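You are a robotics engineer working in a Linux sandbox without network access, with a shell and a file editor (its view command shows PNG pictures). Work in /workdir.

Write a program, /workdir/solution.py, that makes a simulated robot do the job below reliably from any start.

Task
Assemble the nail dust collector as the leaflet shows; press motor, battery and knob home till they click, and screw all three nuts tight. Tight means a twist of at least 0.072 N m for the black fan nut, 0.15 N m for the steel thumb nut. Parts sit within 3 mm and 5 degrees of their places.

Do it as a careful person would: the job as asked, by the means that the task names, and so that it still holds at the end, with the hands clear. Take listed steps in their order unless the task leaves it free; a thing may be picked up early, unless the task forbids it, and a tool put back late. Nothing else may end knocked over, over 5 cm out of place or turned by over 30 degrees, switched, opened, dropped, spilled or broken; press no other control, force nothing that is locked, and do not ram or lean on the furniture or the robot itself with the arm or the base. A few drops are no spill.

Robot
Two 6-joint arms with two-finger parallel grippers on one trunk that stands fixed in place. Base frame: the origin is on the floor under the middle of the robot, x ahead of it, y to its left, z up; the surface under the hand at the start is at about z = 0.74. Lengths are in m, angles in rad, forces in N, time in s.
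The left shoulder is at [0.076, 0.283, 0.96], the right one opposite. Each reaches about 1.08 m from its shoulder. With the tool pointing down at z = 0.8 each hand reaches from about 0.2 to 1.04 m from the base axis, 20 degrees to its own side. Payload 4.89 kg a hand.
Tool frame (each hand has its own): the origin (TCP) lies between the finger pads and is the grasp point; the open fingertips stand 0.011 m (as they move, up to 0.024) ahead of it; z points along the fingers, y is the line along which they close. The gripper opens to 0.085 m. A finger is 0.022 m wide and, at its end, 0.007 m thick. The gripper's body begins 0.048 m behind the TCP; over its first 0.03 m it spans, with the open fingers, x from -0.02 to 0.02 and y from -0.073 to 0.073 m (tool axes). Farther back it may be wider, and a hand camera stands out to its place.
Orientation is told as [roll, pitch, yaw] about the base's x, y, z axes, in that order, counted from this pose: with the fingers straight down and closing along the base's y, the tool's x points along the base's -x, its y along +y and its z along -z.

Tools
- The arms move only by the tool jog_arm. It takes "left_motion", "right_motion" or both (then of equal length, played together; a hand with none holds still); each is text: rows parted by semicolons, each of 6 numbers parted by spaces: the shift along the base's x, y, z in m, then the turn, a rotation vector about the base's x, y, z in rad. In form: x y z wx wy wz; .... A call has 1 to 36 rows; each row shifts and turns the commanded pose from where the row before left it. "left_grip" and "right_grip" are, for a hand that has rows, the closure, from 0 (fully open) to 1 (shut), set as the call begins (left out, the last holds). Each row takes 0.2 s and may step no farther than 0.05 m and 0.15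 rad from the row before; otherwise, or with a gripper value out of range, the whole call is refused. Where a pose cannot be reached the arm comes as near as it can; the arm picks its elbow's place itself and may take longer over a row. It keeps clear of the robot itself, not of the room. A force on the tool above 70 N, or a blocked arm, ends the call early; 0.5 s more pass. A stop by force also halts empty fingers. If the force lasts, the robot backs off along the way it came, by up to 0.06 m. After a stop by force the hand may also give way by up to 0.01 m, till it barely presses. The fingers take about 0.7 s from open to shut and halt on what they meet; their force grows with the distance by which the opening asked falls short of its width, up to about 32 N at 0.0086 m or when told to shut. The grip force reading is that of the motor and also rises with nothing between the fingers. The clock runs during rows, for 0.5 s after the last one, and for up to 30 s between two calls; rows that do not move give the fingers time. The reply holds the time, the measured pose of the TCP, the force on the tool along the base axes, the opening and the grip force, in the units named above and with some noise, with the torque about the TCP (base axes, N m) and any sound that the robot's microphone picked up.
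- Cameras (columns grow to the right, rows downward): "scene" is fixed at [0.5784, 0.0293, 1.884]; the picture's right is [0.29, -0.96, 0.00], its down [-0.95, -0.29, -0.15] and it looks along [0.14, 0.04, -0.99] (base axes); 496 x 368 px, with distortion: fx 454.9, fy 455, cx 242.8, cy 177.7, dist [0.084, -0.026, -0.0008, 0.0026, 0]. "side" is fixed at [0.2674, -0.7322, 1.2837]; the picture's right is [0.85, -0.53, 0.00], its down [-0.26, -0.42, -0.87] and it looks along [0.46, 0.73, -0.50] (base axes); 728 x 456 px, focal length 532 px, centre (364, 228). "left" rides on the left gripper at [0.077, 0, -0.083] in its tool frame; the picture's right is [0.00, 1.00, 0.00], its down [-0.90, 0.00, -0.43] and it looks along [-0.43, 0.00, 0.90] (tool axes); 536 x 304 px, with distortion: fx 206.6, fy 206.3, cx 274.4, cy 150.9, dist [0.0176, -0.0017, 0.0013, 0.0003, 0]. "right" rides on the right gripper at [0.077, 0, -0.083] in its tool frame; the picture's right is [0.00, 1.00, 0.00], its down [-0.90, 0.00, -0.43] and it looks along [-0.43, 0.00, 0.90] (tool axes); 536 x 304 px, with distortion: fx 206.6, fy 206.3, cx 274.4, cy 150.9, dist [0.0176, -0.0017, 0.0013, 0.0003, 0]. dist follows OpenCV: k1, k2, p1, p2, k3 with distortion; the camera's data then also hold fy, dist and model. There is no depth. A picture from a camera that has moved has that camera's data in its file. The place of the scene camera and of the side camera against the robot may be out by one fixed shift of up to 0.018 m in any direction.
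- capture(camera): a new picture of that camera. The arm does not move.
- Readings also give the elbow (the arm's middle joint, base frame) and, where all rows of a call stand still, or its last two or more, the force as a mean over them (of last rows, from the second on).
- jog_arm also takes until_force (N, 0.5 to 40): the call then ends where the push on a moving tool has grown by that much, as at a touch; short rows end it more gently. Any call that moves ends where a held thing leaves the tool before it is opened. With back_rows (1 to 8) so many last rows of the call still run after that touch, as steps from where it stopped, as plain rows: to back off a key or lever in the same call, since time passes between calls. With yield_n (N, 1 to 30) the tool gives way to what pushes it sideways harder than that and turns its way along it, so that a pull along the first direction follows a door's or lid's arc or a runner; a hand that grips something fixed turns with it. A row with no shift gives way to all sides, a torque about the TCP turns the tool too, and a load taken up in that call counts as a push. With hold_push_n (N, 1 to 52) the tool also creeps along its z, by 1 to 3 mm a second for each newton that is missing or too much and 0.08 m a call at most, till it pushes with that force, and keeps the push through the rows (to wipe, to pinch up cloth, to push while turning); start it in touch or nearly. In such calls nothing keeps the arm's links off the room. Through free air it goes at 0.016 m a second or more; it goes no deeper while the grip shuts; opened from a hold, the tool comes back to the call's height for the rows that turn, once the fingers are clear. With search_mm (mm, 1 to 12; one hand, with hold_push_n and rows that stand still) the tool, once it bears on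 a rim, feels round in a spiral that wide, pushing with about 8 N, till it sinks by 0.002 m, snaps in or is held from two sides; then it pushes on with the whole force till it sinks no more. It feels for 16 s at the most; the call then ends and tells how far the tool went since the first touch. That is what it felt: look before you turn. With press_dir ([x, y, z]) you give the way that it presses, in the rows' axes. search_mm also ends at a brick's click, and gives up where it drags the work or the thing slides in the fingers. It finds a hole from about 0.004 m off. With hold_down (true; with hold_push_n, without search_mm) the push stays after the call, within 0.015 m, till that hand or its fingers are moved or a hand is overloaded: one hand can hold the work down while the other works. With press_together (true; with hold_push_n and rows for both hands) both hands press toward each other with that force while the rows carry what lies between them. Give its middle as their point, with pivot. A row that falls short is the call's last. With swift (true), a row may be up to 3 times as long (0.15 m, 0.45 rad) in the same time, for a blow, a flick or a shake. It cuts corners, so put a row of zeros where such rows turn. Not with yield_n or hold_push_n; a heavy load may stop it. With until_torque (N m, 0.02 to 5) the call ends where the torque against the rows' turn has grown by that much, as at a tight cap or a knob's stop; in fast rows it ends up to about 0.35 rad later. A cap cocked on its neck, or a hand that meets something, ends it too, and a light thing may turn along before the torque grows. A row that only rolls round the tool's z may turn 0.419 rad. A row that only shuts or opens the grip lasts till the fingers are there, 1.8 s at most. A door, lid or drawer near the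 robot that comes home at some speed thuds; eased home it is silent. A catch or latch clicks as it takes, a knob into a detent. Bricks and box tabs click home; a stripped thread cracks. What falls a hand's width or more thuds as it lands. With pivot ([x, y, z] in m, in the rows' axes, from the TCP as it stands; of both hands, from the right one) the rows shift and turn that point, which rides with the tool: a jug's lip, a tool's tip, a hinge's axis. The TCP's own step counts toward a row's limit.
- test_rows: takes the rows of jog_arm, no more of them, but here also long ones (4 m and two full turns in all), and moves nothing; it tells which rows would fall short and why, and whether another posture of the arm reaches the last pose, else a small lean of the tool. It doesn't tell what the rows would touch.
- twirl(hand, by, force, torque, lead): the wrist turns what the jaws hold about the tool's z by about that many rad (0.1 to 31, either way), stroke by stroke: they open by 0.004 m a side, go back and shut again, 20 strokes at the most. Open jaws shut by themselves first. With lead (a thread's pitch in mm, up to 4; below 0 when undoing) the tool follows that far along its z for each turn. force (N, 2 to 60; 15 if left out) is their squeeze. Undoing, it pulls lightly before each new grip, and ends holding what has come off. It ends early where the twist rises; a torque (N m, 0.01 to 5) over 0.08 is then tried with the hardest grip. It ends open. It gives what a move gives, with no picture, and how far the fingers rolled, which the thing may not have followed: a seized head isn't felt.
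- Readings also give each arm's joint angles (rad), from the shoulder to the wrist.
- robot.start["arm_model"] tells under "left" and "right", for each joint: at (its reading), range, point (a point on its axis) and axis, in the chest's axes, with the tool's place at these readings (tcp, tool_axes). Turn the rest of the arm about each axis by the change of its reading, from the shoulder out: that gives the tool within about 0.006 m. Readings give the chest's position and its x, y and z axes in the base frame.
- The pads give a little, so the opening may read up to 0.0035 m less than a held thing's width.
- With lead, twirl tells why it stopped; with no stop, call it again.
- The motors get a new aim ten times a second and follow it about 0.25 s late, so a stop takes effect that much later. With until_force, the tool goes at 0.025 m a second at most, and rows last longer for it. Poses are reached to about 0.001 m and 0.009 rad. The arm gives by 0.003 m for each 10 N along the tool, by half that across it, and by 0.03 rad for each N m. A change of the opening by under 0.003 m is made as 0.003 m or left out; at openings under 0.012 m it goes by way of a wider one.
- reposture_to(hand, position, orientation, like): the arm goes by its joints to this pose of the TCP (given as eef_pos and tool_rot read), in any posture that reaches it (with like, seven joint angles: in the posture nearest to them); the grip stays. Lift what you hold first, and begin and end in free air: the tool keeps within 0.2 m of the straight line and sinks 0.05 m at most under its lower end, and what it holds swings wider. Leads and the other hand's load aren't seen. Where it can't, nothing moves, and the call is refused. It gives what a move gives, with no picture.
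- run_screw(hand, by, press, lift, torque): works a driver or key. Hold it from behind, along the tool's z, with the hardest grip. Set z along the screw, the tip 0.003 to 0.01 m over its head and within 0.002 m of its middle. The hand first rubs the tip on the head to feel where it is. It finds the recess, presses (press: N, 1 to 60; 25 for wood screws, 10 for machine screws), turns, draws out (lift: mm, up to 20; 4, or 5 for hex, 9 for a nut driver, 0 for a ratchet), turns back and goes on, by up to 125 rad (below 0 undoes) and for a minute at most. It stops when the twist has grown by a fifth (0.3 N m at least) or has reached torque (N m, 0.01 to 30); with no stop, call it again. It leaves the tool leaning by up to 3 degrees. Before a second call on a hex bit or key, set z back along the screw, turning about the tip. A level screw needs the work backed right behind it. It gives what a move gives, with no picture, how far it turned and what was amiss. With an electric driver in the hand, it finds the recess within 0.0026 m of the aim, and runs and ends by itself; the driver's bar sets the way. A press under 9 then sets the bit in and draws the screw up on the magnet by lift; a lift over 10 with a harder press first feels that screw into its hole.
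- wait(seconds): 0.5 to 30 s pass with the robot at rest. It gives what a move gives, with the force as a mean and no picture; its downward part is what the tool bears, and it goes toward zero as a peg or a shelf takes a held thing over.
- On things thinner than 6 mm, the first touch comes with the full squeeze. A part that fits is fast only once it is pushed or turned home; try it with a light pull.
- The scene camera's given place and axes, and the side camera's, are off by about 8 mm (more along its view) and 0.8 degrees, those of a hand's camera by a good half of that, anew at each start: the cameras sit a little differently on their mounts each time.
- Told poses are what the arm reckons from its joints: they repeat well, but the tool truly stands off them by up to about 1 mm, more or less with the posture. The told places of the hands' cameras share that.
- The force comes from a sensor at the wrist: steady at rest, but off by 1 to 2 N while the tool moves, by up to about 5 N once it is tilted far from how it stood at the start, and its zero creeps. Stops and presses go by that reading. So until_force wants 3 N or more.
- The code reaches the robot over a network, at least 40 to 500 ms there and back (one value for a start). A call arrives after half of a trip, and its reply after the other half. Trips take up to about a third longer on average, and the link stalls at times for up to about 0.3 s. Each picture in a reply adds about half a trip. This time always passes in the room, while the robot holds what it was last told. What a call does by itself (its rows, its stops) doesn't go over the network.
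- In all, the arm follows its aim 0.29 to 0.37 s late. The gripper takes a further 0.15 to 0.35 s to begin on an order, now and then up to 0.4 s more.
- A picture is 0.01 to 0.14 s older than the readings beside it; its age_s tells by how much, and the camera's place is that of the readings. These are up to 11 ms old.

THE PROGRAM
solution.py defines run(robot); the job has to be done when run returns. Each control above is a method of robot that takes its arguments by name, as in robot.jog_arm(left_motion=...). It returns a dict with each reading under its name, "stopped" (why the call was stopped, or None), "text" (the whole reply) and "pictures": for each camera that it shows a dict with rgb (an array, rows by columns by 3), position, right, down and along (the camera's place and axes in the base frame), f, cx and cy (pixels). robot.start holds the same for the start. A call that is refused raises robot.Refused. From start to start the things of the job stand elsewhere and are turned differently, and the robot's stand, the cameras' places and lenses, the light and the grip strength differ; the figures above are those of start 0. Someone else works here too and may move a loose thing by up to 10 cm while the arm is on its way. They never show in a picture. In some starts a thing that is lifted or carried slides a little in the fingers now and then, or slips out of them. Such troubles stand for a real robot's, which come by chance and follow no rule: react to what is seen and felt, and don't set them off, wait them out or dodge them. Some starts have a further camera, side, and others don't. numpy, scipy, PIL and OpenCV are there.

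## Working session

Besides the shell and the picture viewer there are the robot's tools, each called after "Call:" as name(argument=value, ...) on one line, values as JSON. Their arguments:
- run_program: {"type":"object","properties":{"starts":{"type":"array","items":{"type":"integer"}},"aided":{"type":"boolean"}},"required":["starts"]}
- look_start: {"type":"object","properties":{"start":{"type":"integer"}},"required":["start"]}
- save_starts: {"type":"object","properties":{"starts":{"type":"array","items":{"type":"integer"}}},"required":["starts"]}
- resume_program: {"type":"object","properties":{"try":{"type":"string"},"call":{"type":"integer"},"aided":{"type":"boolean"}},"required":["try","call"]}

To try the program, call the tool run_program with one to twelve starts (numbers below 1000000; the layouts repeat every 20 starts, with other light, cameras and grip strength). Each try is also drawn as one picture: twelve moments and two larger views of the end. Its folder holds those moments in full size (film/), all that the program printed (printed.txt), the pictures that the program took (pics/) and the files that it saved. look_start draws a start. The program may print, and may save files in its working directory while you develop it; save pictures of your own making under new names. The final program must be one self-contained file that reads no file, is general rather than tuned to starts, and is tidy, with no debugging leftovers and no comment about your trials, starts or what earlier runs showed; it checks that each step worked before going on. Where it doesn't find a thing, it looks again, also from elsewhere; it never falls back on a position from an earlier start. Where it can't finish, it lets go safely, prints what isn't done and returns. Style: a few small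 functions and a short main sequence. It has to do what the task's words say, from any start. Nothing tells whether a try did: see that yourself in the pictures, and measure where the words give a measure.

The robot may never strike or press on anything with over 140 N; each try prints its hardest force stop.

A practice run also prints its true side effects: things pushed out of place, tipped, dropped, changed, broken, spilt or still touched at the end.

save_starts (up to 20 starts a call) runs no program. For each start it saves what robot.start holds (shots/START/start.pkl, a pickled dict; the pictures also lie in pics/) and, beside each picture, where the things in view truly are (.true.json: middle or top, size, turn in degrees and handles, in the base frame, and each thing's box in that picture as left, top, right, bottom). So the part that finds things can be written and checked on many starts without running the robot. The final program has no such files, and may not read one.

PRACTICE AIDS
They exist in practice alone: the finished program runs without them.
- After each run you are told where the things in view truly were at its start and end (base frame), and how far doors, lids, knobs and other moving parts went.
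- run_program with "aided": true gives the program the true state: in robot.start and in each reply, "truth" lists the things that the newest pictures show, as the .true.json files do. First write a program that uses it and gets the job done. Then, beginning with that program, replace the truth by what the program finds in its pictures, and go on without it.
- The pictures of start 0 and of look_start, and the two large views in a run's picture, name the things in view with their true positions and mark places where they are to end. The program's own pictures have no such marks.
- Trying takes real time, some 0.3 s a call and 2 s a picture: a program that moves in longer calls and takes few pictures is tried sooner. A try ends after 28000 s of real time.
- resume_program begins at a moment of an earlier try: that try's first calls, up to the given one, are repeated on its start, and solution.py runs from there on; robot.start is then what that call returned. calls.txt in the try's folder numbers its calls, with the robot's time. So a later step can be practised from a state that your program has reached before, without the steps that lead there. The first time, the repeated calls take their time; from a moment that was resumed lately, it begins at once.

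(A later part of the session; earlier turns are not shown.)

```bash
cd /workdir && cat src/22_find.py src/25_models.py
```

```text
# ---------------------------------------------------------------- finding things

TABLE = 0.74
FLOORS = (TABLE, TABLE + 8 * MM)
RESTING = [5 * MM, 5 * MM, 0.2 * MM, 0.001, 0.001, 0.2]
LIKELY, SURE = 0.33, 0.62
FREELY = [5 * MM, 5 * MM, 4 * MM, 0.2, 0.2, 0.2]


@dataclass(eq=False)
class Kind:
    name: str
    shape: Shape
    colour: str
    period: float = 0.0
    leans: tuple = (0,)

    def attitudes(self, lean):
        """The ways in which it may lie at that lean."""
        step = min(0.5, 6 * MM / self.shape.radius)
        return [turn(Z * yaw) @ turn(Y * lean) @ turn(Z * side)
                for side in np.arange(0, self.period * bool(lean) or 0.1, math.pi / 4)
                for yaw in np.arange(0, 2 * math.pi if lean else self.period or 0.1, step)]


@dataclass(eq=False)
class Thing:
    kind: Kind
    pose: Pose
    score: float = 0.0
    views: tuple = ()

    @property
    def middle(self):
        return self.pose(self.kind.shape.middle)

    @property
    def corners(self):
        return self.pose(self.kind.shape.corners)

    def distance(self, points):
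        return self.kind.shape.distance(self.pose.inverse()(points))


def best_views(views, point, count=3):
    def merit(view):
        ray = point - view.pose.p
        return view.sees(view.project(point + at(disc(15, sides=6), 0))).mean() * -ray[2] / (ray @ ray)
    return [view for view in sorted(views, key=merit, reverse=True)[:count] if merit(view) > 0]


def patches(views, kind, area, height):
    """Places in the area where the kind's colour makes a patch of about its size, with their strength, strongest first."""
    size = min(kind.shape.radius, 0.1)
    cell = max(2.5 * MM, size / 10)
    grid = np.mgrid[area[0][0]:area[1][0]:cell, area[0][1]:area[1][1]:cell, height:height + 1].T[0]
    total, weight = np.zeros((2, *grid.shape[:2]))
    for view in views:
        px, ray = view.project(grid.reshape(-1, 3)).reshape(len(grid), -1, 2), grid - view.pose.p
        trust = view.sample(view.free, px, cv2.BORDER_CONSTANT) * (ray[..., 2] / (ray * ray).sum(2)) ** 4
        total += trust * view.sample(view.colours[kind.colour], px)
        weight += trust
    inner, outer = (cv2.GaussianBlur(total / (weight + 1e-3), (0, 0), k * size / cell) for k in (0.5, 1.2))
    response, window = inner - 0.8 * outer, np.ones((2 * round(size / cell) + 1,) * 2, np.uint8)
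    peaks = (response == cv2.dilate(response, window)) & (response > 0.03)
    return sorted(zip(grid[peaks], response[peaks]), key=lambda pair: -pair[1])


def slide_scores(views, shape, pose, shifts):
    """How well the pictures bear out the shape's edges, for each shift of its pose."""
    total, seen = np.zeros(len(shifts)), np.full(len(shifts), 25.0)
    for view in views:
        camera = view.pose
        index, relative = shape.visible(pose.inverse()(camera.p), 70), camera.inverse() @ pose
        local = relative(shape.points[index])
        px = view.pixels(local)
        along = view.pixels(local + shape.tangents[index] @ relative.R.T * MM) - px
        way = np.round(np.arctan2(along[:, 1], along[:, 0]) * 8 / math.pi).astype(int) % 8
        x, y, z = local.T.astype(np.float32)[:, None] + (shifts @ camera.R).T.astype(np.float32)[..., None]
        warp = (px + 1.5 - local[:, :2] / local[:, 2:] * view.f).astype(np.float32)
        u, v = ((w / z * view.f[i] + warp[:, i]).clip(0, view.free.shape[1 - i] + 1).astype(int)
                for i, w in enumerate((x, y)))
        total += view.edges[way, v, u].sum(1)
        seen += np.pad(view.free, 1)[v, u].sum(1)
    return total / seen


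def guesses(views, shape, attitudes, point, span, floors):
    """Poses near the point that rest on one of the floors, the best borne out first."""
    steps = np.arange(-span, span, 1.6 * np.linalg.norm(point - views[0].pose.p) / views[0].f[0])
    shifts = np.stack(np.meshgrid(steps, steps, floors), -1).reshape(-1, 3) - floors[0] * Z
    scored = []
    for R in attitudes:
        pose = Pose(np.r_[(point - R @ shape.middle)[:2], floors[0] - (shape.corners @ R[2]).min(initial=0)], R)
        scores = slide_scores(views, shape, pose, shifts)
        scored.append((scores.max(), pose.moved(shifts[scores.argmax()])))
    return [pose for _, pose in sorted(scored, key=lambda pair: -pair[0])]


def judged(views, kind, pose, floors=FLOORS):
    """The thing fitted to the pictures from this pose on, level if that does nearly as well, and its score."""
    shape = kind.shape
    pose = fit(views, shape, pose, FREELY, (9, 7, 5, 4, 3, 2, 2) if shape.radius > 0.06 else (4, 3, 2, 2, 2))
    match = edge_match(views, shape, pose)
    if pose.tilt < 0.4:
        floor = min(floors, key=lambda z: abs(z - pose.p[2]))
        level = fit(views, shape, upright(*pose(shape.middle)[:2], floor, pose.yaw), RESTING, (3, 2, 2))
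        if 1.12 * edge_match(views, shape, level) > match:
            pose, match = level, 1.12 * edge_match(views, shape, level)
    masks = [view.silhouette(pose(shape.corners)) & view.free for view in views]
    share = sum((view.colours[kind.colour] * mask).sum() for view, mask in zip(views, masks)) / (np.sum(masks) + 1)
    return Thing(kind, pose, match * min(1, share / 0.2), views)


def best_of(things):
    return max(things, key=lambda thing: thing.score, default=None)


def recognise(views, kind, area, others=(), floors=FLOORS, least=LIKELY):
    """The best match for the kind in the area, apart from the other things, or None."""
    shape, merits = kind.shape, {}
    places = [(point, strength) for point, strength in patches(views, kind, area, np.mean(floors) + shape.middle[2])
              if all(other.distance(point[None]) > 4 * MM for other in others)]
    for point, strength in places[:6]:
        near = best_views(views, point)
        for lean in kind.leans if near else ():
            for pose in guesses(near, shape, kind.attitudes(lean), point, 6 * MM + 0.65 * shape.radius, floors)[:3]:
                thing = judged(near, kind, pose, floors)
                if thing.score > least:
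                    merits[thing] = thing.score * strength ** 0.3
        if merits and best_of(merits).score > SURE:
            return best_of(merits)
    return max(merits, key=merits.get, default=None)


# ---------------------------------------------------------------- the kit (mm, z up from each foot)

WELL, BAY, DIAL, STUD_Y, DECK = (-42, 0), (72.4, 23.6), (72.1, -54.9), 73, 70

DECK_MARKS = [at(plate(224, 164, corner=10), DECK), at(plate(40.2, 60.2, *BAY), DECK)] + [
    at(disc(1.2, DIAL[0] + 18 * math.cos(a), DIAL[1] + 18 * math.sin(a), 8), DECK)
    for a in np.radians([-30, 10, 50, 90, 130])]
WELL_MARKS = [at(plate(124.3, 124.3, *WELL), DECK)]
SOCKET_MARKS = [at(plate(47, 47, *WELL, 10.8, 1), 9), at(plate(38.3, 38.3, *WELL, 8.2, 1), 9)]
WELL_WALLS = [prism(plate(10, 130, WELL[0] + s * 62), 2, 61) for s in (-1, 1)] + [
    prism(plate(130, 10, WELL[0], s * 62), 2, 61) for s in (-1, 1)]
STUDS = [prism(disc(2.5, WELL[0], s * STUD_Y, 12), DECK, 99) for s in (-1, 1)]
HOUSING = Shape(STUDS, DECK_MARKS + WELL_MARKS + SOCKET_MARKS, [*WELL_WALLS, prism(plate(224, 164), 0, 1)], spacing=3)
BLADE = np.array([[25, 6.5, 11.8], [25, -6.5, 0], [51.7, -11, 0], [51.7, 11, 11.8]])
BLADES = [np.vstack([BLADE + [0, 0.6, -0.6], BLADE - [0, 0.6, -0.6]]) * MM @ turn(Z * k * math.pi / 4)
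          for k in range(8)]
SLOPE = Pose(np.zeros(3), turn(X * math.pi / 3))
PANELS = [SLOPE(at(plate(100.5, 88, 100.5 * i - 151, 88 * j + 52), 0)) for i in range(4) for j in range(3)]
SHEET = SLOPE(at(plate(420, 303, 0, 151.5), 0))
ANY_LEAN = (0, 0.6, math.pi / 2)

# The parts are sought in this order, the least mistakable first.
KINDS = {kind.name: kind for kind in [
    Kind("housing", HOUSING, "white", 2 * math.pi),
    Kind("leaflet", Shape([], [SHEET, *PANELS], [np.vstack([SHEET, at(plate(420, 193, 0, 96.5), 0)])], 10), "white", 2 * math.pi),
    Kind("board", Shape([prism(plate(260, 260, corner=6), 0, 8)], spacing=6), "wood", math.pi / 2),
    Kind("grille", Shape([prism(plate(140, 164, corner=9), 0, 20), prism(plate(47, 14.5), 20, 33)],
                         [at(plate(126, 126), 20)] + [at(disc(2.8, 0, s * STUD_Y, 14), 20) for s in (-1, 1)], spacing=3),
         "copper", math.pi),
    Kind("filter", Shape([prism(plate(124, 124), 0, 11.5), prism(plate(14, 40), 11.5, 23.5)],
                         [at(plate(49, 112, s * 31.5), 11.5) for s in (-1, 1)], spacing=3), "green", math.pi),
    Kind("impeller", Shape([prism(disc(26), 0, 11), prism(disc(12.6), 11, 25.5), *BLADES],
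                           [at(disc(2.6, sides=14), 25.5)], spacing=2.5), "blue", math.pi / 4),
    Kind("pad", Shape([np.vstack([prism(plate(55.5, 95.5, corner=11.7), 0.8, 18), at(plate(46.8, 86.5, corner=7.7), 28)])], spacing=2),
         "pink", math.pi, (0, 0.2)),
    Kind("battery", Shape([prism(plate(37.8, 59.8), 1.8, 42.5)], [at(plate(26.9, 45), 44.5)], spacing=2), "battery", math.pi,
         (0, 0.35, math.pi / 2)),
    Kind("motor", Shape([prism(plate(37.6, 37.6, corner=8, steps=1), 0, 16), prism(disc(2.5, sides=12), 18, 43)],
                        [at(disc(11.7), 18)]), "steel", math.pi / 2, (0, 0.3, math.pi / 2)),
    Kind("knob", Shape([prism(disc(12.7), 0, 15)]), "copper", 0, ANY_LEAN),
    Kind("fan_nut", Shape([prism(disc(9.7), 1.2, 13)], [at(disc(3.1, sides=14), 13)]), "black", 0, ANY_LEAN),
    Kind("thumb_nut", Shape([np.vstack([at(disc(11.6), 0.3), at(disc(11.1), 13)])], [at(disc(2.8, sides=14), 13)]), "steel", 0, ANY_LEAN)]}


@dataclass(eq=False)
class Step:
    """One part of the leaflet's order. Lengths are in mm."""
    name: str
    seat: tuple         # its foot in the housing's frame
    width: float        # between the fingers
    tips: float         # the fingertips above its foot
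    meets: float        # how far above the seat it may first touch
    rests: float = 0    # how far above the seat it stops once it has found its way in
    across: float = 0   # the way the fingers close, from its own x (rad)
    click: bool = False
    twist: float = 0    # the least twist of a tight nut (N m)

    @property
    def kind(self):
        return KINDS[self.name]


STEPS = [Step("motor", (*WELL, 7), 38, 8, 6, 1.5, click=True),
         Step("impeller", (*WELL, 16.5), 25.6, 14, 28),
         Step("fan_nut", (*WELL, 42.5), 19.8, 3, 9, 4.5, twist=0.072),
         Step("filter", (*WELL, 61.3), 14, 13, 9),
         Step("grille", (*WELL, DECK), 14, 22, 30, across=math.pi / 2),
         Step("thumb_nut", (WELL[0], -STUD_Y, 90), 24, 2.5, 10, 4.5, twist=0.15),
         Step("thumb_nut", (WELL[0], STUD_Y, 90), 24, 2.5, 10, 4.5, twist=0.15),
         Step("battery", (*BAY, 40), 38, 33, 30, 10, click=True),
         Step("pad", (*BAY, DECK), 56, 10, 1),
         Step("knob", (*DIAL, DECK), 26, 5, 11, 9, click=True)]
```

```bash
cd /workdir && cat src/30_hand.py src/40_bench.py
```

```text
# ---------------------------------------------------------------- the hands

DOWN = np.diag([-1.0, 1.0, -1.0])
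CAMERA = Pose(np.array([0.07686, 0, -0.0831]),
              Rotation.from_matrix([[0, -0.9027, -0.4302], [1, 0, 0], [0, -0.4302, 0.9027]]).as_matrix())
OPEN = 0.0851
REACH = 0.805
SWING = 2.35
STILL = np.zeros(6)


class Trouble(Exception):
    pass


def tip_reach(opening):
    """How far the fingertips stand ahead of the TCP."""
    return np.interp(opening / MM, [0, 25, 38, 48, 59, 72, 85], [24, 23.8, 22.7, 21.3, 19.1, 15.6, 10.9]) * MM


def finger_solids(opening):
    w, tip = opening / MM / 2, tip_reach(opening) / MM
    for s in (-1, 1):
        yield prism(plate(22, 7, 0, s * (w + 3.5)), tip - 38, tip)
        yield np.vstack([at(plate(15, 6, 0, s * (w + 7)), tip - 6),
                         prism(plate(28, 22, 0, s * (w + 13)), tip - 58, tip - 38)])
        yield np.vstack([prism(plate(30, 14, 0, s * (w + 23)), tip - 52, tip - 44), at(plate(40, 52, 0, s * 48), -70)])


@cache
def hand_points(opening):
    """Points all over the fingers, the wrist and the camera, in the tool's frame."""
    wrist, camera = prism(disc(45, sides=8), -220, -75), prism(plate(44, 44, 80), -125, -72)
    return Shape([*finger_solids(opening), wrist, camera], spacing=6).points


def facing(yaw, pitch=0.0):
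    return turn(Z * yaw) @ turn(Y * pitch) @ DOWN


def heading(tool_R):
    return Pose(None, tool_R @ DOWN).yaw


class Hand:
    """One arm with its gripper and camera; its load is a thing in the tool's frame."""

    def __init__(self, robot, side):
        self.robot, self.side = robot, side
        self.sign = 1 if side == "left" else -1
        self.shoulder = np.add(robot.start["chest position"], robot.start["arm_model"][side]["point"][0])
        self.mount, self.camera_offsets = upright(0, 0, 0), []
        self.load, self.sounds = None, ""
        self.read(robot.start)
        self.aim = self.pose

    def read(self, reply):
        rot = Rotation.from_euler("xyz", reply[self.side + "_tool_rot"]).as_matrix()
        self.pose = Pose(np.array(reply[self.side + "_eef_pos"], float), rot @ DOWN)
        self.opening = reply[self.side + "_grip_width"]
        self.twist = reply[self.side + "_wrist_torque"][2]
        self.sounds += str(reply.get("heard") or "")

    def jog(self, rows, opening=None, **options):
        """Plays the rows; returns why they were stopped, or None."""
        if opening is not None:
            options[self.side + "_grip"] = float(np.clip(1 - opening / OPEN, 0, 1))
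        options[self.side + "_motion"] = "; ".join(" ".join(f"{v:.5f}" for v in row) for row in rows)
        reply = self.robot.jog_arm(**options)
        self.read(reply)
        for row in rows:
            self.aim = self.aim.moved(row[:3]).turned(row[3:])
        trust = 1.0 if reply["stopped"] or "hold_push_n" in options else 0.4 * (not np.any(rows[-1]))
        self.aim = self.aim.moved(trust * (self.pose.p - self.aim.p)).turned(
            trust * turn_of(self.pose.R @ self.aim.R.T))
        if self.load and self.opening < 8 * MM:
            name, self.load = self.load.kind.name, None
            raise Trouble(f"the {name} slipped out")
        return reply["stopped"]

    def poses_along(self, goals, step):
        """A way through the goals; the wrist turns by way of straight ahead, never past its end."""
        poses = [self.aim]
        for goal in goals:
            here = poses[-1]
            yaw, swing = heading(here.R), heading(goal.R) - heading(here.R)
            lean = turn(-Z * yaw) @ here.R
            tip, shift = turn_of(turn(-Z * (yaw + swing)) @ goal.R @ lean.T), goal.p - here.p
            count = math.ceil(max(np.linalg.norm(shift) / step, math.hypot(swing, *tip) / 0.135) - 1e-6)
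            poses += [Pose(here.p + shift * t, turn(Z * (yaw + swing * t)) @ turn(tip * t) @ lean)
                      for t in np.linspace(0, 1, count + 1)[1:]]
        return poses

    def rows_along(self, goals, step):
        poses = self.poses_along(goals, step)
        return [np.r_[b.p - a.p, turn_of(b.R @ a.R.T)] for a, b in zip(poses, poses[1:])]

    def go(self, *goals, step=0.04, opening=None):
        rows = self.rows_along(goals, step) + [STILL]
        for i in range(0, len(rows), 36):
            stopped = self.jog(rows[i:i + 36], opening)
            if stopped:
                raise Trouble(stopped)

    def feel(self, goal, force=5, step=1.5 * MM):
        """Moves gently toward the goal; tells whether it touched something."""
        rows = self.rows_along([goal], step) or [STILL]
        return any(self.jog(rows[i:i + 36], until_force=force) for i in range(0, len(rows), 36))

    def push(self, force, **search):
        self.jog([STILL] * 10, hold_push_n=force, **search)

    def roll(self, angle, **options):
        """Turns about the tool's own axis, clockwise from above; returns why it was stopped, or None."""
        count = max(1, math.ceil(abs(angle) / 0.4))
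        return self.jog([np.r_[0, 0, 0, self.aim.R[:, 2] * angle / count]] * count, **options)

    def set_opening(self, opening):
        self.jog([STILL] * 4, opening)

    def let_go(self, gap=8 * MM):
        load, self.load = self.load, None
        self.set_opening(self.opening + gap)
        return load

    def body(self):
        points = hand_points(round(self.opening, 2))
        return np.vstack([points, self.load.corners]) if self.load else points

    def forearm(self, pose):
        """Where the forearm ends when the tool has this pose."""
        wrist = pose(-Z * 0.242)
        x, y, _ = wrist - self.shoulder
        across = turn(Z * (math.atan2(y, x) + self.sign * math.asin(0.134 / max(0.134, math.hypot(x, y))))) @ Y
        return wrist - 0.1 * unit(np.cross(pose.R[:, 2], across)) + 0.127 * self.sign * across

    def stretch(self, pose):
        return np.linalg.norm(self.forearm(pose) - self.shoulder)

    def leftmost(self, pose):
        return max(self.forearm(pose)[1] + 0.054, pose(self.body())[:, 1].max())

    def within_reach(self, pose):
        way = (self.shoulder - pose.p) * [1, 1, 0]
        return pose.moved(unit(way) * max(0, self.stretch(pose) - REACH + 0.02))

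    def look(self):
        view = View(self.robot.capture(camera=self.side)["pictures"][self.side], self)
        self.camera_offsets.append(view.told.p - self.pose(CAMERA.p))
        view.told = view.told.moved(-np.median(self.camera_offsets[-9:], axis=0))
        view.tool = view.told @ CAMERA.inverse()
        view.free[-len(view.free) // 9:] = 0
        view.blank(*(view.tool(solid) for solid in finger_solids(self.opening)))
        return view


# ---------------------------------------------------------------- what stands where

OVER_ALL = TABLE + 0.12
HIGH = TABLE + 0.31
AROUND_HOUSING = [((0, 0.08), 0.22, 0, 0.1), ((0, -0.08), 0.22, 0, 0.1), ((0, 0), 0.2, -1.4, 0),
                  ((0, 0), 0.2, 0, -0.45), ((0, 0), 0.2, 1.4, 0.3), ((0.02, 0), 0.18, 0, 0.44)]


class Bench:
    """The table as last seen, and the moves that need to know of it."""

    def __init__(self, robot):
        self.hands = [Hand(robot, side) for side in ("right", "left")]
        self.hand = self.housing = self.leaflet = None
        self.boards, self.loose, self.done, self.decoys = [], [], [], []
        self.wall, self.surveys = math.inf, 0

    @property
    def fixtures(self):
        return [thing for thing in (self.housing, self.leaflet, *self.boards) if thing]

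    def seat(self, step):
        return self.housing.pose @ upright(*np.multiply(step.seat, MM))

    def park(self, hand):
        self.travel(hand, Pose(np.array([0.45, 0.38 * hand.sign, HIGH]), DOWN), OPEN)

    def use(self, hand):
        if self.hand not in (None, hand):
            self.park(self.hand)
        self.hand = hand
        return hand

    def travel(self, hand, goal, opening=None):
        """Takes the hand to the goal, over everything on the table and round the leaflet."""
        body = hand.body()
        start, end = (pose.moved(Z * max(0, OVER_ALL - pose(body)[:, 2].min())) for pose in (hand.aim, goal))

        def room(route):
            return min(0.02, *(self.leaflet.distance(pose(body)).min() for pose in hand.poses_along(route, 0.02)))

        if start.p[2] > hand.aim.p[2] + MM:
            hand.go(start, step=0.015)
        routes = [[end]] + [[hand.aim.moved(-X * back), end.moved(-X * back), end] for back in (0.05, 0.12)]
        hand.go(*(max(routes, key=room) if self.leaflet else routes[0]), opening=opening)
        if end.p[2] > goal.p[2]:
            hand.go(goal, step=0.015)

    def look_from(self, hand, pose):
        while hand.leftmost(pose) > self.wall - 0.025:
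            pose = pose.moved(-Y * 0.005)
        pose = hand.within_reach(pose)
        while self.leaflet and self.leaflet.distance(pose(hand_points(OPEN))).min() < 0.02:
            pose = pose.moved([-0.01, 0, 0.005])
        self.travel(hand, pose, OPEN)
        return hand.look()

    def look_at(self, hand, point, distance, yaw, pitch):
        R = facing(yaw, pitch)
        return self.look_from(hand, Pose(point - R @ CAMERA(Z * distance), R))

    def look_down(self, hand, places, yaw=0.0):
        return [self.look_from(hand, Pose(np.array([np.clip(x, 0.33, 0.82), y * hand.sign, HIGH]), facing(yaw, 0.15)))
                for x, y in places]

    def find_housing(self, hand):
        kind = self.housing.kind if self.housing else KINDS["housing"]
        for y, yaw in ((0.1, 0), (0.0, 0.5), (0.05, -0.5)):
            views = self.look_down(hand, [(x, y) for x in (0.45, 0.62, 0.79)], yaw)
            found = recognise(views, kind, [[0.3, -0.35], [1.1, 0.35]], floors=[TABLE], least=0.45)
            if found:
                self.housing = replace(found, pose=upright(*found.pose.p[:2], TABLE, found.pose.yaw), views=())
                return
        raise Trouble("the housing is not to be seen")

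    def find_wall(self, hand):
        """The wall at the table's left end shows as a dark seam."""
        x, ys = self.housing.pose.p[0], np.arange(0.4, 0.85, 0.002)
        view, = self.look_down(hand, [(x - 0.22, 0.27)])
        grid = np.stack(np.meshgrid(np.arange(x - 0.3, x + 0.05, 0.005), ys, TABLE), -1).reshape(-1, 3)
        px = view.project(grid).reshape(len(ys), -1, 2)
        light, seen = np.log(view.sample(view.image, px).mean(2)), view.sample(view.free, px, cv2.BORDER_CONSTANT)
        dip = ((np.minimum(light[12:], light[:-12]) - light[6:-6]).clip(-0.03, 0.03) * seen[12:] * seen[:-12]).mean(1)
        if dip.max() > 0.005:
            self.wall = ys[6 + dip.argmax()]

    def calibrate(self, hand):
        """Learns how the hand's camera sits on its mount, from pictures all round the housing."""
        middle = self.housing.pose(Z * 0.06)
        views = [self.look_at(hand, middle + [x, y * hand.sign, 0], *how) for (x, y), *how in AROUND_HOUSING]
        pose = fit(views, HOUSING, self.housing.pose, [0.01, 0.01, 0.3 * MM, 0.002, 0.002, 0.1],
                   (14, 12, 10, 8, 6, 4, 3, 2, 2, 2), eye=hand)
        self.housing = replace(self.housing, pose=upright(*pose.p[:2], TABLE, pose.yaw), views=views[2:])
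        return edge_match(views, HOUSING, pose) > 0.45

    def refit_housing(self, views):
        shape = self.housing.kind.shape
        pose = fit(views, shape, self.housing.pose, RESTING, (7, 5, 4, 3, 2, 2))
        if min(edge_match([view], shape, pose) for view in views) < 0.25:
            return False
        self.housing = replace(self.housing, pose=upright(*pose.p[:2], TABLE, pose.yaw), views=views)
        return True

    def see_housing(self, hand):
        """Looks where exactly the housing stands now; returns the pictures."""
        for _ in range(3):
            views = [self.look_at(hand, self.housing.pose(Z * 0.06), 0.21, *how) for how in ((0.7, 0), (-0.7, 0.3))]
            if self.refit_housing(views):
                return views
            self.find_housing(hand)
        raise Trouble("the housing is not to be made out")

    def survey(self, hand):
        x, shift = self.housing.pose.p[0], 0.03 * (self.surveys % 3)
        places = [(x - 0.25, 0.36), (x - 0.07, 0.4), (x + 0.12, 0.36), (x + 0.12, 0.12), (x - 0.07, 0.08), (x - 0.25, 0.12)]
        return self.look_down(hand, np.add(places, [-shift, shift]))

    def take_stock(self, views):
        """Finds the leaflet, the boards and the parts that are still to be fitted."""
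        self.surveys += 1
        x, y, _ = self.housing.pose.p
        area = [[x - 0.36, y - 0.68], [x + 0.28, y + 0.68]]
        if not self.leaflet:
            kind, point = KINDS["leaflet"], np.array([x + 0.25, y, TABLE + 0.1])
            near = sorted(views, key=lambda view: np.linalg.norm(view.tool.p - point))[:4]
            facing_us = [turn(Z * (yaw - math.pi / 2)) for yaw in np.arange(-0.3, 0.31, 0.02)]
            self.leaflet = best_of(judged(near, kind, pose, [TABLE])
                                   for pose in guesses(near, kind.shape, facing_us, point, 0.16, [TABLE])[:3])
            for edge in (area[0][1], area[1][1]):
                half = np.sort([[area[0][0], y], [area[1][0], edge]], axis=0)
                self.boards.append(recognise(views, KINDS["board"], half, floors=[TABLE]))
        self.loose = []
        for step in sorted(STEPS[len(self.done):], key=lambda step: list(KINDS).index(step.name)):
            others = [self.housing, self.leaflet, *self.loose, *(d for d in self.decoys[-2:] if d.kind is step.kind)]
            self.loose += filter(None, [recognise(views, step.kind, area, others, least=0.22)])

    def get_to_know(self):
        for hand in self.hands:
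            self.park(hand)
        views = []
        for hand in self.hands:
            self.use(hand)
            if not self.housing:
                self.find_housing(hand)
            if not self.calibrate(hand):
                hand.mount = upright(0, 0, 0)
                self.find_housing(hand)
                if not self.calibrate(hand):
                    raise Trouble(f"the {hand.side} camera does not make out the housing")
            if hand.side == "left":
                self.find_wall(hand)
            views += self.survey(hand)
        self.take_stock(views)

    def look_everywhere(self):
        order = sorted(self.hands, key=lambda hand: hand is not self.hand)
        self.take_stock([view for hand in order for view in self.survey(self.use(hand))])

    def inspect(self, hand, thing):
        """Looks at a loose thing from close by; returns it as it lies now, or None."""
        self.loose.remove(thing)
        for turn_by in (0, 0.4, -0.4):
            point = np.r_[thing.middle[:2], TABLE + 0.02]
            views = [self.look_at(hand, point, 0.23, yaw + turn_by, pitch)
                     for yaw, pitch in ((0.9, -0.25), (-0.9, -0.25), (0, 0.25))]
            seen = judged(views, thing.kind, thing.pose)
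            if seen.score < SURE:
                area = point[:2] + np.array([[-0.15], [0.15]])
                others = [self.housing, self.leaflet, *self.loose]
                seen = best_of(filter(None, [seen, recognise(views, thing.kind, area, others)]))
            if seen.score > LIKELY:
                if math.dist(seen.middle[:2], point[:2]) < 0.02:
                    self.loose.append(seen)
                    return seen
                thing = seen
        self.decoys.append(thing)
        return None

    def free_spot(self, radius):
        """A place in front of the housing with room for a thing of this radius."""
        x, y, _ = self.housing.pose.p
        spots = np.mgrid[x - 0.3 + radius:x - 0.1:0.01, y - 0.18:y + 0.18:0.01, TABLE:TABLE + 1].reshape(3, -1).T
        room = np.min([thing.distance(spots + Z * 4 * MM) for thing in self.fixtures + self.loose], axis=0)
        return spots[np.argmax(room.clip(0, radius + 0.07) - 0.1 * abs(spots[:, 1]) - 0.02 * abs(spots[:, 0] - x + 0.2))]

    def record(self, step):
        """From now on the part belongs to the housing's shape."""
        self.done.append(step)
        shape, part, seat = self.housing.kind.shape, step.kind.shape, upright(*np.multiply(step.seat, MM))
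        solids, marks = [seat(solid) for solid in part.solids], [seat(mark) for mark in part.marks]
        if step.name == "grille":
            shape = Shape(shape.solids + solids, shape.marks + marks, shape.screens, spacing=3)
        else:
            shape = Shape(shape.solids, shape.marks, shape.screens + [np.vstack(solids)], spacing=3)
        self.housing = replace(self.housing, kind=replace(self.housing.kind, shape=shape))
```

```bash
cd /workdir && cat src/50_job.py; cat src/0*.py; cat mk lg
```

```text
# ---------------------------------------------------------------- taking and setting down

LEAST_PITCH, MOST_PITCH = -0.4, 0.8


def grasps(step, pose):
    """Ways to take the part: the tool's pose, the width between the fingers, and a price."""
    kind = step.kind
    for angle in np.arange(0, 2 * math.pi, min(kind.period, math.pi / 2) or math.pi / 12):
        across = turn(Z * (step.across + angle)) @ X
        y, up = pose.R @ across, pose.R[:, 2]
        if pose.tilt < (0.55 if kind.period else 0.1):
            if kind.period and abs(wrap(angle, kind.period)) > 0.01:
                continue
            for higher in (0, 3, 6.5):
                reach = (step.tips + higher) * MM + tip_reach(step.width * MM)
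                yield Pose(pose(Z * reach), np.c_[np.cross(up, y), y, -up]), step.width * MM, 3 * higher
        elif abs(y[2]) < 0.25:
            yaw, width = math.atan2(-y[0], y[1]), np.ptp(kind.shape.corners @ across)
            lean = math.atan2(up @ turn(Z * yaw) @ X, up[2])
            R = facing(yaw, np.clip(lean - np.clip(lean, -0.75, 0.75), LEAST_PITCH, MOST_PITCH))
            for depth in (6, 4, 2, 0):
                tcp = pose(kind.shape.middle) + R[:, 2] * (depth * MM - tip_reach(width))
                yield Pose(tcp, R), width, 2 * (6 - depth) + 40 * abs(y[2])


def leaning(bench, hand, tool, width, price):
    """The grasp itself and, near the wall or the end of the arm's reach, the same with the wrist leaning back."""
    yield tool, width, price
    for axis, cramped in ((X, hand.leftmost(tool) > bench.wall - 0.015), (-Y, hand.stretch(tool) > REACH)):
        for lean in (0.1, 0.2, 0.35, 0.55) if cramped else ():
            tips = tool(Z * (tip_reach(width) - 3 * MM))
            leant = Pose(tips + turn(axis * lean) @ (tool.p - tips), turn(axis * lean) @ tool.R)
            yield leant, width, price + 20 + 30 * lean + 250 * abs(leant.R[2, 1] - tool.R[2, 1])


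def best_grasp(bench, hand, step, thing):
    """The grasp with the most room round the hand: the tool's pose, the width and the opening."""
    obstacles = [other for other in bench.fixtures + bench.loose
                 if other is not thing and other.distance(thing.middle[None])[0] > -2 * MM]
    offers = []
    for tool, width, price in (way for grasp in grasps(step, thing.pose) for way in leaning(bench, hand, *grasp)):
        price += 100 * (hand.stretch(tool) > REACH) + 30 * max(0, 10 - (bench.wall - hand.leftmost(tool)) / MM)
        for gap in (16 * MM, 8 * MM) if abs(heading(tool.R)) < SWING + 0.2 else ():
            opening = round(min(width + gap, OPEN), 3)
            points = np.vstack([tool(hand_points(opening)) - tool.R[:, 2] * back for back in (0, 0.02, 0.045)])
            lowest = tool(hand_points(round(width, 3)))[:, 2].min()
            room = np.array([lowest - TABLE] + [other.distance(points).min() for other in obstacles]) / MM
            cost = price + (0.15 * (10 - room[1:]).clip(0) ** 2).sum() + 100 * (1.2 - room).clip(0).sum()
            cost += abs(heading(tool.R)) + 4 * (gap < 10 * MM)
            offers.append((cost, tool, width, opening))
    if not offers:
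        raise Trouble(f"there is no way to take the {step.name}")
    return min(offers, key=lambda offer: offer[0])[1:]


def take(bench, hand, step, thing):
    """Grips the part, after a last look from just above it, and lifts it a little."""
    shape = thing.kind.shape
    tool, width, opening = best_grasp(bench, hand, step, thing)
    bench.travel(hand, tool.moved(-tool.R[:, 2] * 0.045), opening)
    view = hand.look()
    pose = fit([*thing.views, view], shape, thing.pose, FREELY if thing.pose.tilt else RESTING, (3, 2, 2))
    if edge_match([view], shape, pose) < 0.2:
        raise Trouble(f"the {step.name} is not where it was")
    tool = tool.moved(pose(shape.middle) - thing.middle)
    hand.go(tool.moved(-tool.R[:, 2] * 0.035))
    if hand.feel(tool, force=6, step=4 * MM):
        raise Trouble(f"the fingers met something on their way to the {step.name}")
    hand.go(tool)
    hand.set_opening(0)
    if abs(hand.opening - width) > 4 * MM:
        hand.set_opening(opening)
        raise Trouble(f"the fingers missed the {step.name}")
    middle, R = tool.R.T @ (pose(shape.middle) - hand.pose.p) * [1, 0, 1], tool.R.T @ thing.pose.R
    R = turn(np.cross(R[:, 2], unit(R[:, 2] * [1, 0, 1]))) @ R
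    hand.load = Thing(thing.kind, Pose(middle - R @ shape.middle, R))
    bench.loose = [other for other in bench.loose if other is not thing]
    hand.go(hand.aim.moved(Z * 0.02), step=5 * MM)


def set_down(bench, hand):
    """Stands the load on a free spot, as upright as the wrist can make it."""
    load = hand.load
    up = DOWN @ load.pose.R[:, 2]
    R = facing(0, np.clip(-math.atan2(up[0], up[2]), LEAST_PITCH, MOST_PITCH))
    spot = bench.free_spot(load.kind.shape.radius)
    tool = Pose(np.r_[(spot - R @ load.middle)[:2], TABLE - (hand.body() @ R[2]).min()], R)
    bench.travel(hand, tool.moved(Z * 0.025))
    hand.feel(tool.moved(-Z * 3 * MM), force=4)
    hand.go(hand.aim.moved(Z * 0.5 * MM))
    hand.let_go(16 * MM)
    hand.go(hand.aim.moved(-R[:, 2] * 0.04), step=0.01)
    bench.loose.append(Thing(load.kind, upright(*spot, (tool @ load.pose).yaw)))


def tool_over(seat, step):
    return Pose(seat(Z * ((step.tips + step.meets + 10) * MM + tip_reach(step.width * MM))), DOWN)


def fetch(bench, step):
    """Gets the part upright into a hand that reaches its seat; returns that hand."""
    for _ in range(7):
        things = [thing for thing in bench.loose if thing.kind is step.kind]
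        if not things:
            bench.look_everywhere()
            continue
        thing, goal = max(things, key=lambda thing: thing.score or 1), tool_over(bench.seat(step), step)
        there = Pose(thing.middle, DOWN)
        hand = bench.use(min(bench.hands, key=lambda hand: hand.stretch(there) + 0.2 * (hand.stretch(goal) > REACH)
                             + (hand.stretch(there) > REACH - 0.04)))
        if not any(view.eye is hand for view in bench.housing.views):
            bench.see_housing(hand)
        thing = bench.inspect(hand, thing)
        if thing:
            take(bench, hand, step, thing)
            nearer = min(other.stretch(goal) for other in bench.hands)
            if (DOWN @ hand.load.pose.R)[2, 2] > 0.999 and hand.stretch(goal) <= max(REACH, nearer):
                return hand
            set_down(bench, hand)
    raise Trouble(f"the {step.name} was not found or could not be stood upright")


def draw_near(bench):
    """Where a seat is beyond both arms, slides the housing a little toward the robot by its rim."""
    beyond = max(min(hand.stretch(tool_over(bench.seat(step), step)) for hand in bench.hands) for step in STEPS) - REACH
    if beyond < -5 * MM:
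        return
    rim = min((bench.housing.pose(np.array([-10, y, 80]) * MM) for y in (-69.5, 69.5)), key=lambda point: point[0])
    tool = Pose(rim, facing(wrap(bench.housing.pose.yaw, math.pi)))
    room = min(bench.housing.distance(thing.corners + X * 0.045).min() for thing in bench.loose) + 0.04
    shift = -X * np.clip(min(beyond + 0.015, room), 0, 0.04)
    hand = bench.hand
    bench.travel(hand, tool.moved(Z * 0.025), 45 * MM)
    if not hand.feel(tool):
        hand.set_opening(0)
        hand.go(hand.aim.moved(shift), step=3 * MM)
        hand.let_go(16 * MM)
        bench.housing.pose = bench.housing.pose.moved(shift)
    bench.see_housing(hand)


# ---------------------------------------------------------------- fitting

def check_load(hand, view):
    """Allows for a load that has slid down the fingers; one that has turned or shifted won't do."""
    shape, was = hand.load.kind.shape, view.tool @ hand.load.pose
    along_fingers = [0.15 * MM, 0.15 * MM, 5 * MM, 0.003, 0.003, 0.003]
    slid = max((fit([view], shape, was.moved(-Z * drop * MM), along_fingers, (4, 3, 2, 2)) for drop in (0, 4, 8, 12)),
               key=lambda pose: edge_match([view], shape, pose) - 5 * abs(pose.p[2] - was.p[2]))
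    match, free = (edge_match([view], shape, pose) for pose in (slid, fit([view], shape, slid, FREELY)))
    if match < max(0.2, 0.65 * free):
        raise Trouble(f"the {hand.load.kind.name} has shifted in the fingers")
    if was.p[2] - slid.p[2] > 1.5 * MM:
        hand.load.pose = hand.load.pose.moved(Z * (was.p[2] - slid.p[2]))


def seated_tool(bench, hand, step):
    """The tool's pose when the load is in its seat."""
    seat, held = bench.seat(step), hand.load.pose
    yaw, period = SWING if step.twist else 0.0, step.kind.period
    if period:
        yaw += wrap(seat.yaw - Pose(None, DOWN @ held.R).yaw - yaw, period)
    return Pose(seat.p - facing(yaw) @ held.p, facing(yaw))


def height(hand, tool):
    return (hand.pose.p[2] - tool.p[2]) / MM


def bring_in(bench, hand, step):
    """Lowers the load into its guide, feeling round for it if need be; returns the seated tool pose."""
    for attempt in range(3):
        bench.travel(hand, seated_tool(bench, hand, step).moved(Z * (step.meets + 18) * MM))
        view = hand.look()
        check_load(hand, view)
        view.blank(view.tool(hand.load.corners))
        if step.kind.shape.radius < 0.06 and not bench.refit_housing([view, *bench.housing.views * (not attempt)]):
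            bench.housing.views = ()
            raise Trouble("the housing is not where it was")
        tool = seated_tool(bench, hand, step)
        hand.go(tool.moved(Z * (step.meets + 5) * MM), step=5 * MM)
        hand.go(tool.moved(Z * (step.meets + 5) * MM))
        hand.sounds = ""
        hand.feel(tool.moved(-Z * 3 * MM))
        if height(hand, tool) > step.rests + 2 or step.meets - step.rests < 3 and step.click:
            hand.push(12 if step.click else 5, search_mm=4)
        if height(hand, tool) < step.rests + 2.4:
            return tool
        hand.go(hand.aim.moved(Z * (step.meets + 18 - height(hand, tool)) * MM), step=4 * MM)
    raise Trouble(f"the {step.name} does not find its way in")


def press_home(hand, step, tool):
    """Presses until it clicks: in the grip first, then with the fingertips on its top."""
    hand.push(30)
    load = hand.let_go()
    if "snap" in hand.sounds:
        return
    top = step.kind.shape.solids[0][:, 2].max()
    on_top = Pose(np.r_[hand.pose.p[:2], tool(load.pose.p)[2] + top + tip_reach(0.014)], tool.R)
    hand.go(on_top.moved(Z * (step.meets + 8) * MM), step=5 * MM)
    hand.set_opening(0.014)
    hand.feel(on_top)
    hand.push(42)
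    if "snap" not in hand.sounds and height(hand, on_top) > 3.5:
        stuck = height(hand, on_top) - 2
        hand.go(hand.aim.moved(Z * 5 * MM))
        hand.set_opening((step.width + 8) * MM)
        hand.feel(tool.moved(Z * stuck * MM))
        hand.set_opening(0)
        hand.load = load
        raise Trouble(f"the {step.name} did not click")


def tighten(hand, step, zero):
    """Turns the nut on in small steps until the twist is well over its due; tells whether it got there."""
    felt = [0, 0, 0]
    while len(felt) < 24 and sorted(felt)[-3] < 1.5 * step.twist and (len(felt) < 12 or max(felt) > 0.06):
        hand.roll(0.7 * step.twist)
        felt.append(hand.twist - zero)
    return sorted(felt)[-3] > 1.1 * step.twist


def screw(hand, step, tool):
    """Runs the nut down stroke by stroke and tightens it."""
    hand.push(4)
    axis = hand.pose(hand.load.pose.p)
    grip = Pose(np.r_[axis[:2], tool(hand.load.pose.p)[2] + (step.tips + 2) * MM + tip_reach(step.width * MM)], tool.R)
    for _ in range(16):
        seated = hand.roll(heading(hand.aim.R) + SWING, until_torque=0.08)
        hand.let_go()
        zero = hand.twist
        hand.roll(heading(hand.aim.R) - SWING)
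        hand.go(grip)
        hand.set_opening(0)
        if abs(hand.opening - step.width * MM) > 3 * MM:
            hand.set_opening((step.width + 8) * MM)
            raise Trouble(f"the {step.name} is off its thread")
        if seated and tighten(hand, step, zero):
            hand.let_go()
            if hand.sounds.rfind("pop") > hand.sounds.rfind("snap"):
                hand.set_opening(0)
                hand.push(30)
                hand.let_go()
            return
        hand.go(hand.aim.moved(-Z * 0.6 * MM))
    hand.load = Thing(step.kind, grip.inverse() @ upright(*axis))
    raise Trouble(f"the {step.name} does not get tight")


def in_place(bench, hand, step):
    """Looks at the result. A part that lies in its place only loosely is taken again if it is off."""
    views = bench.see_housing(hand)
    if step.click or step.twist:
        return
    seat, shape = bench.seat(step), step.kind.shape
    starts = [seat.turned(Z * yaw) for yaw in (np.arange(0, step.kind.period, 0.15) if step.kind.period < 1 else [0])]
    pose = max((fit(views, shape, start, FREELY) for start in starts), key=lambda pose: edge_match(views, shape, pose))
    off = seat.inverse() @ pose
    if edge_match(views, shape, pose) < 0.25:
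        raise Trouble(f"the {step.name} is not in its place")
    if np.linalg.norm(off.p[:2]) > 2.4 * MM or off.p[2] > 4 * MM or off.tilt > 0.07:
        take(bench, hand, step, Thing(step.kind, pose, views=views))
        raise Trouble(f"the {step.name} sat askew")


def back_off(bench):
    """Gets the hand out of what it was doing, and stands its load on the table."""
    hand = bench.hand
    hand.jog([STILL] * 3)
    if hand.load:
        set_down(bench, hand)
    else:
        hand.go(hand.aim.moved(-hand.aim.R[:, 2] * 0.02), step=5 * MM)
    bench.housing.views = ()


def install(bench, step):
    problem = None
    for _ in range(6):
        try:
            if problem:
                back_off(bench)
            hand = fetch(bench, step)
            tool = bring_in(bench, hand, step)
            if step.click:
                press_home(hand, step, tool)
            elif step.twist:
                screw(hand, step, tool)
            else:
                hand.let_go()
            in_place(bench, hand, step)
            return bench.record(step)
        except (Trouble, bench.hand.robot.Refused) as trouble:
            problem = trouble
    raise Trouble(problem)


def finish(bench):
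    """Lets go of anything still held and takes the hands away."""
    try:
        if bench.hand and bench.hand.load:
            set_down(bench, bench.hand)
    finally:
        for hand in bench.hands:
            bench.park(hand)


def run(robot):
    bench = Bench(robot)
    try:
        bench.get_to_know()
        draw_near(bench)
        for step in STEPS:
            install(bench, step)
    except (Trouble, robot.Refused) as trouble:
        print(f"Stopped: {trouble}. Not fitted:", ", ".join(step.name for step in STEPS[len(bench.done):]))
    finish(bench)
#!/bin/bash
cd /workdir; cat src/[0-9]*.py "$@" > solution.py; python3 -m py_compile solution.py
#!/bin/bash
# lg run from to  (call numbers)
awk -v a=$2 -v b=$3 '{ if (match($0,/^[0-9]+@/)) n=substr($0,1,RLENGTH-1)+0; if (n>=a && n<=b) print }' /workdir/runs/$1/log.txt | sed "s/ cpu[0-9]*//; s/{'until_torque': 0.08}/roll/; s/{'until_force': /feel{/; s/'hold_push_n': /push /; s/  */ /g" | cut -c1-${W:-190}cat: 'src/0*.py': No such file or directory
```

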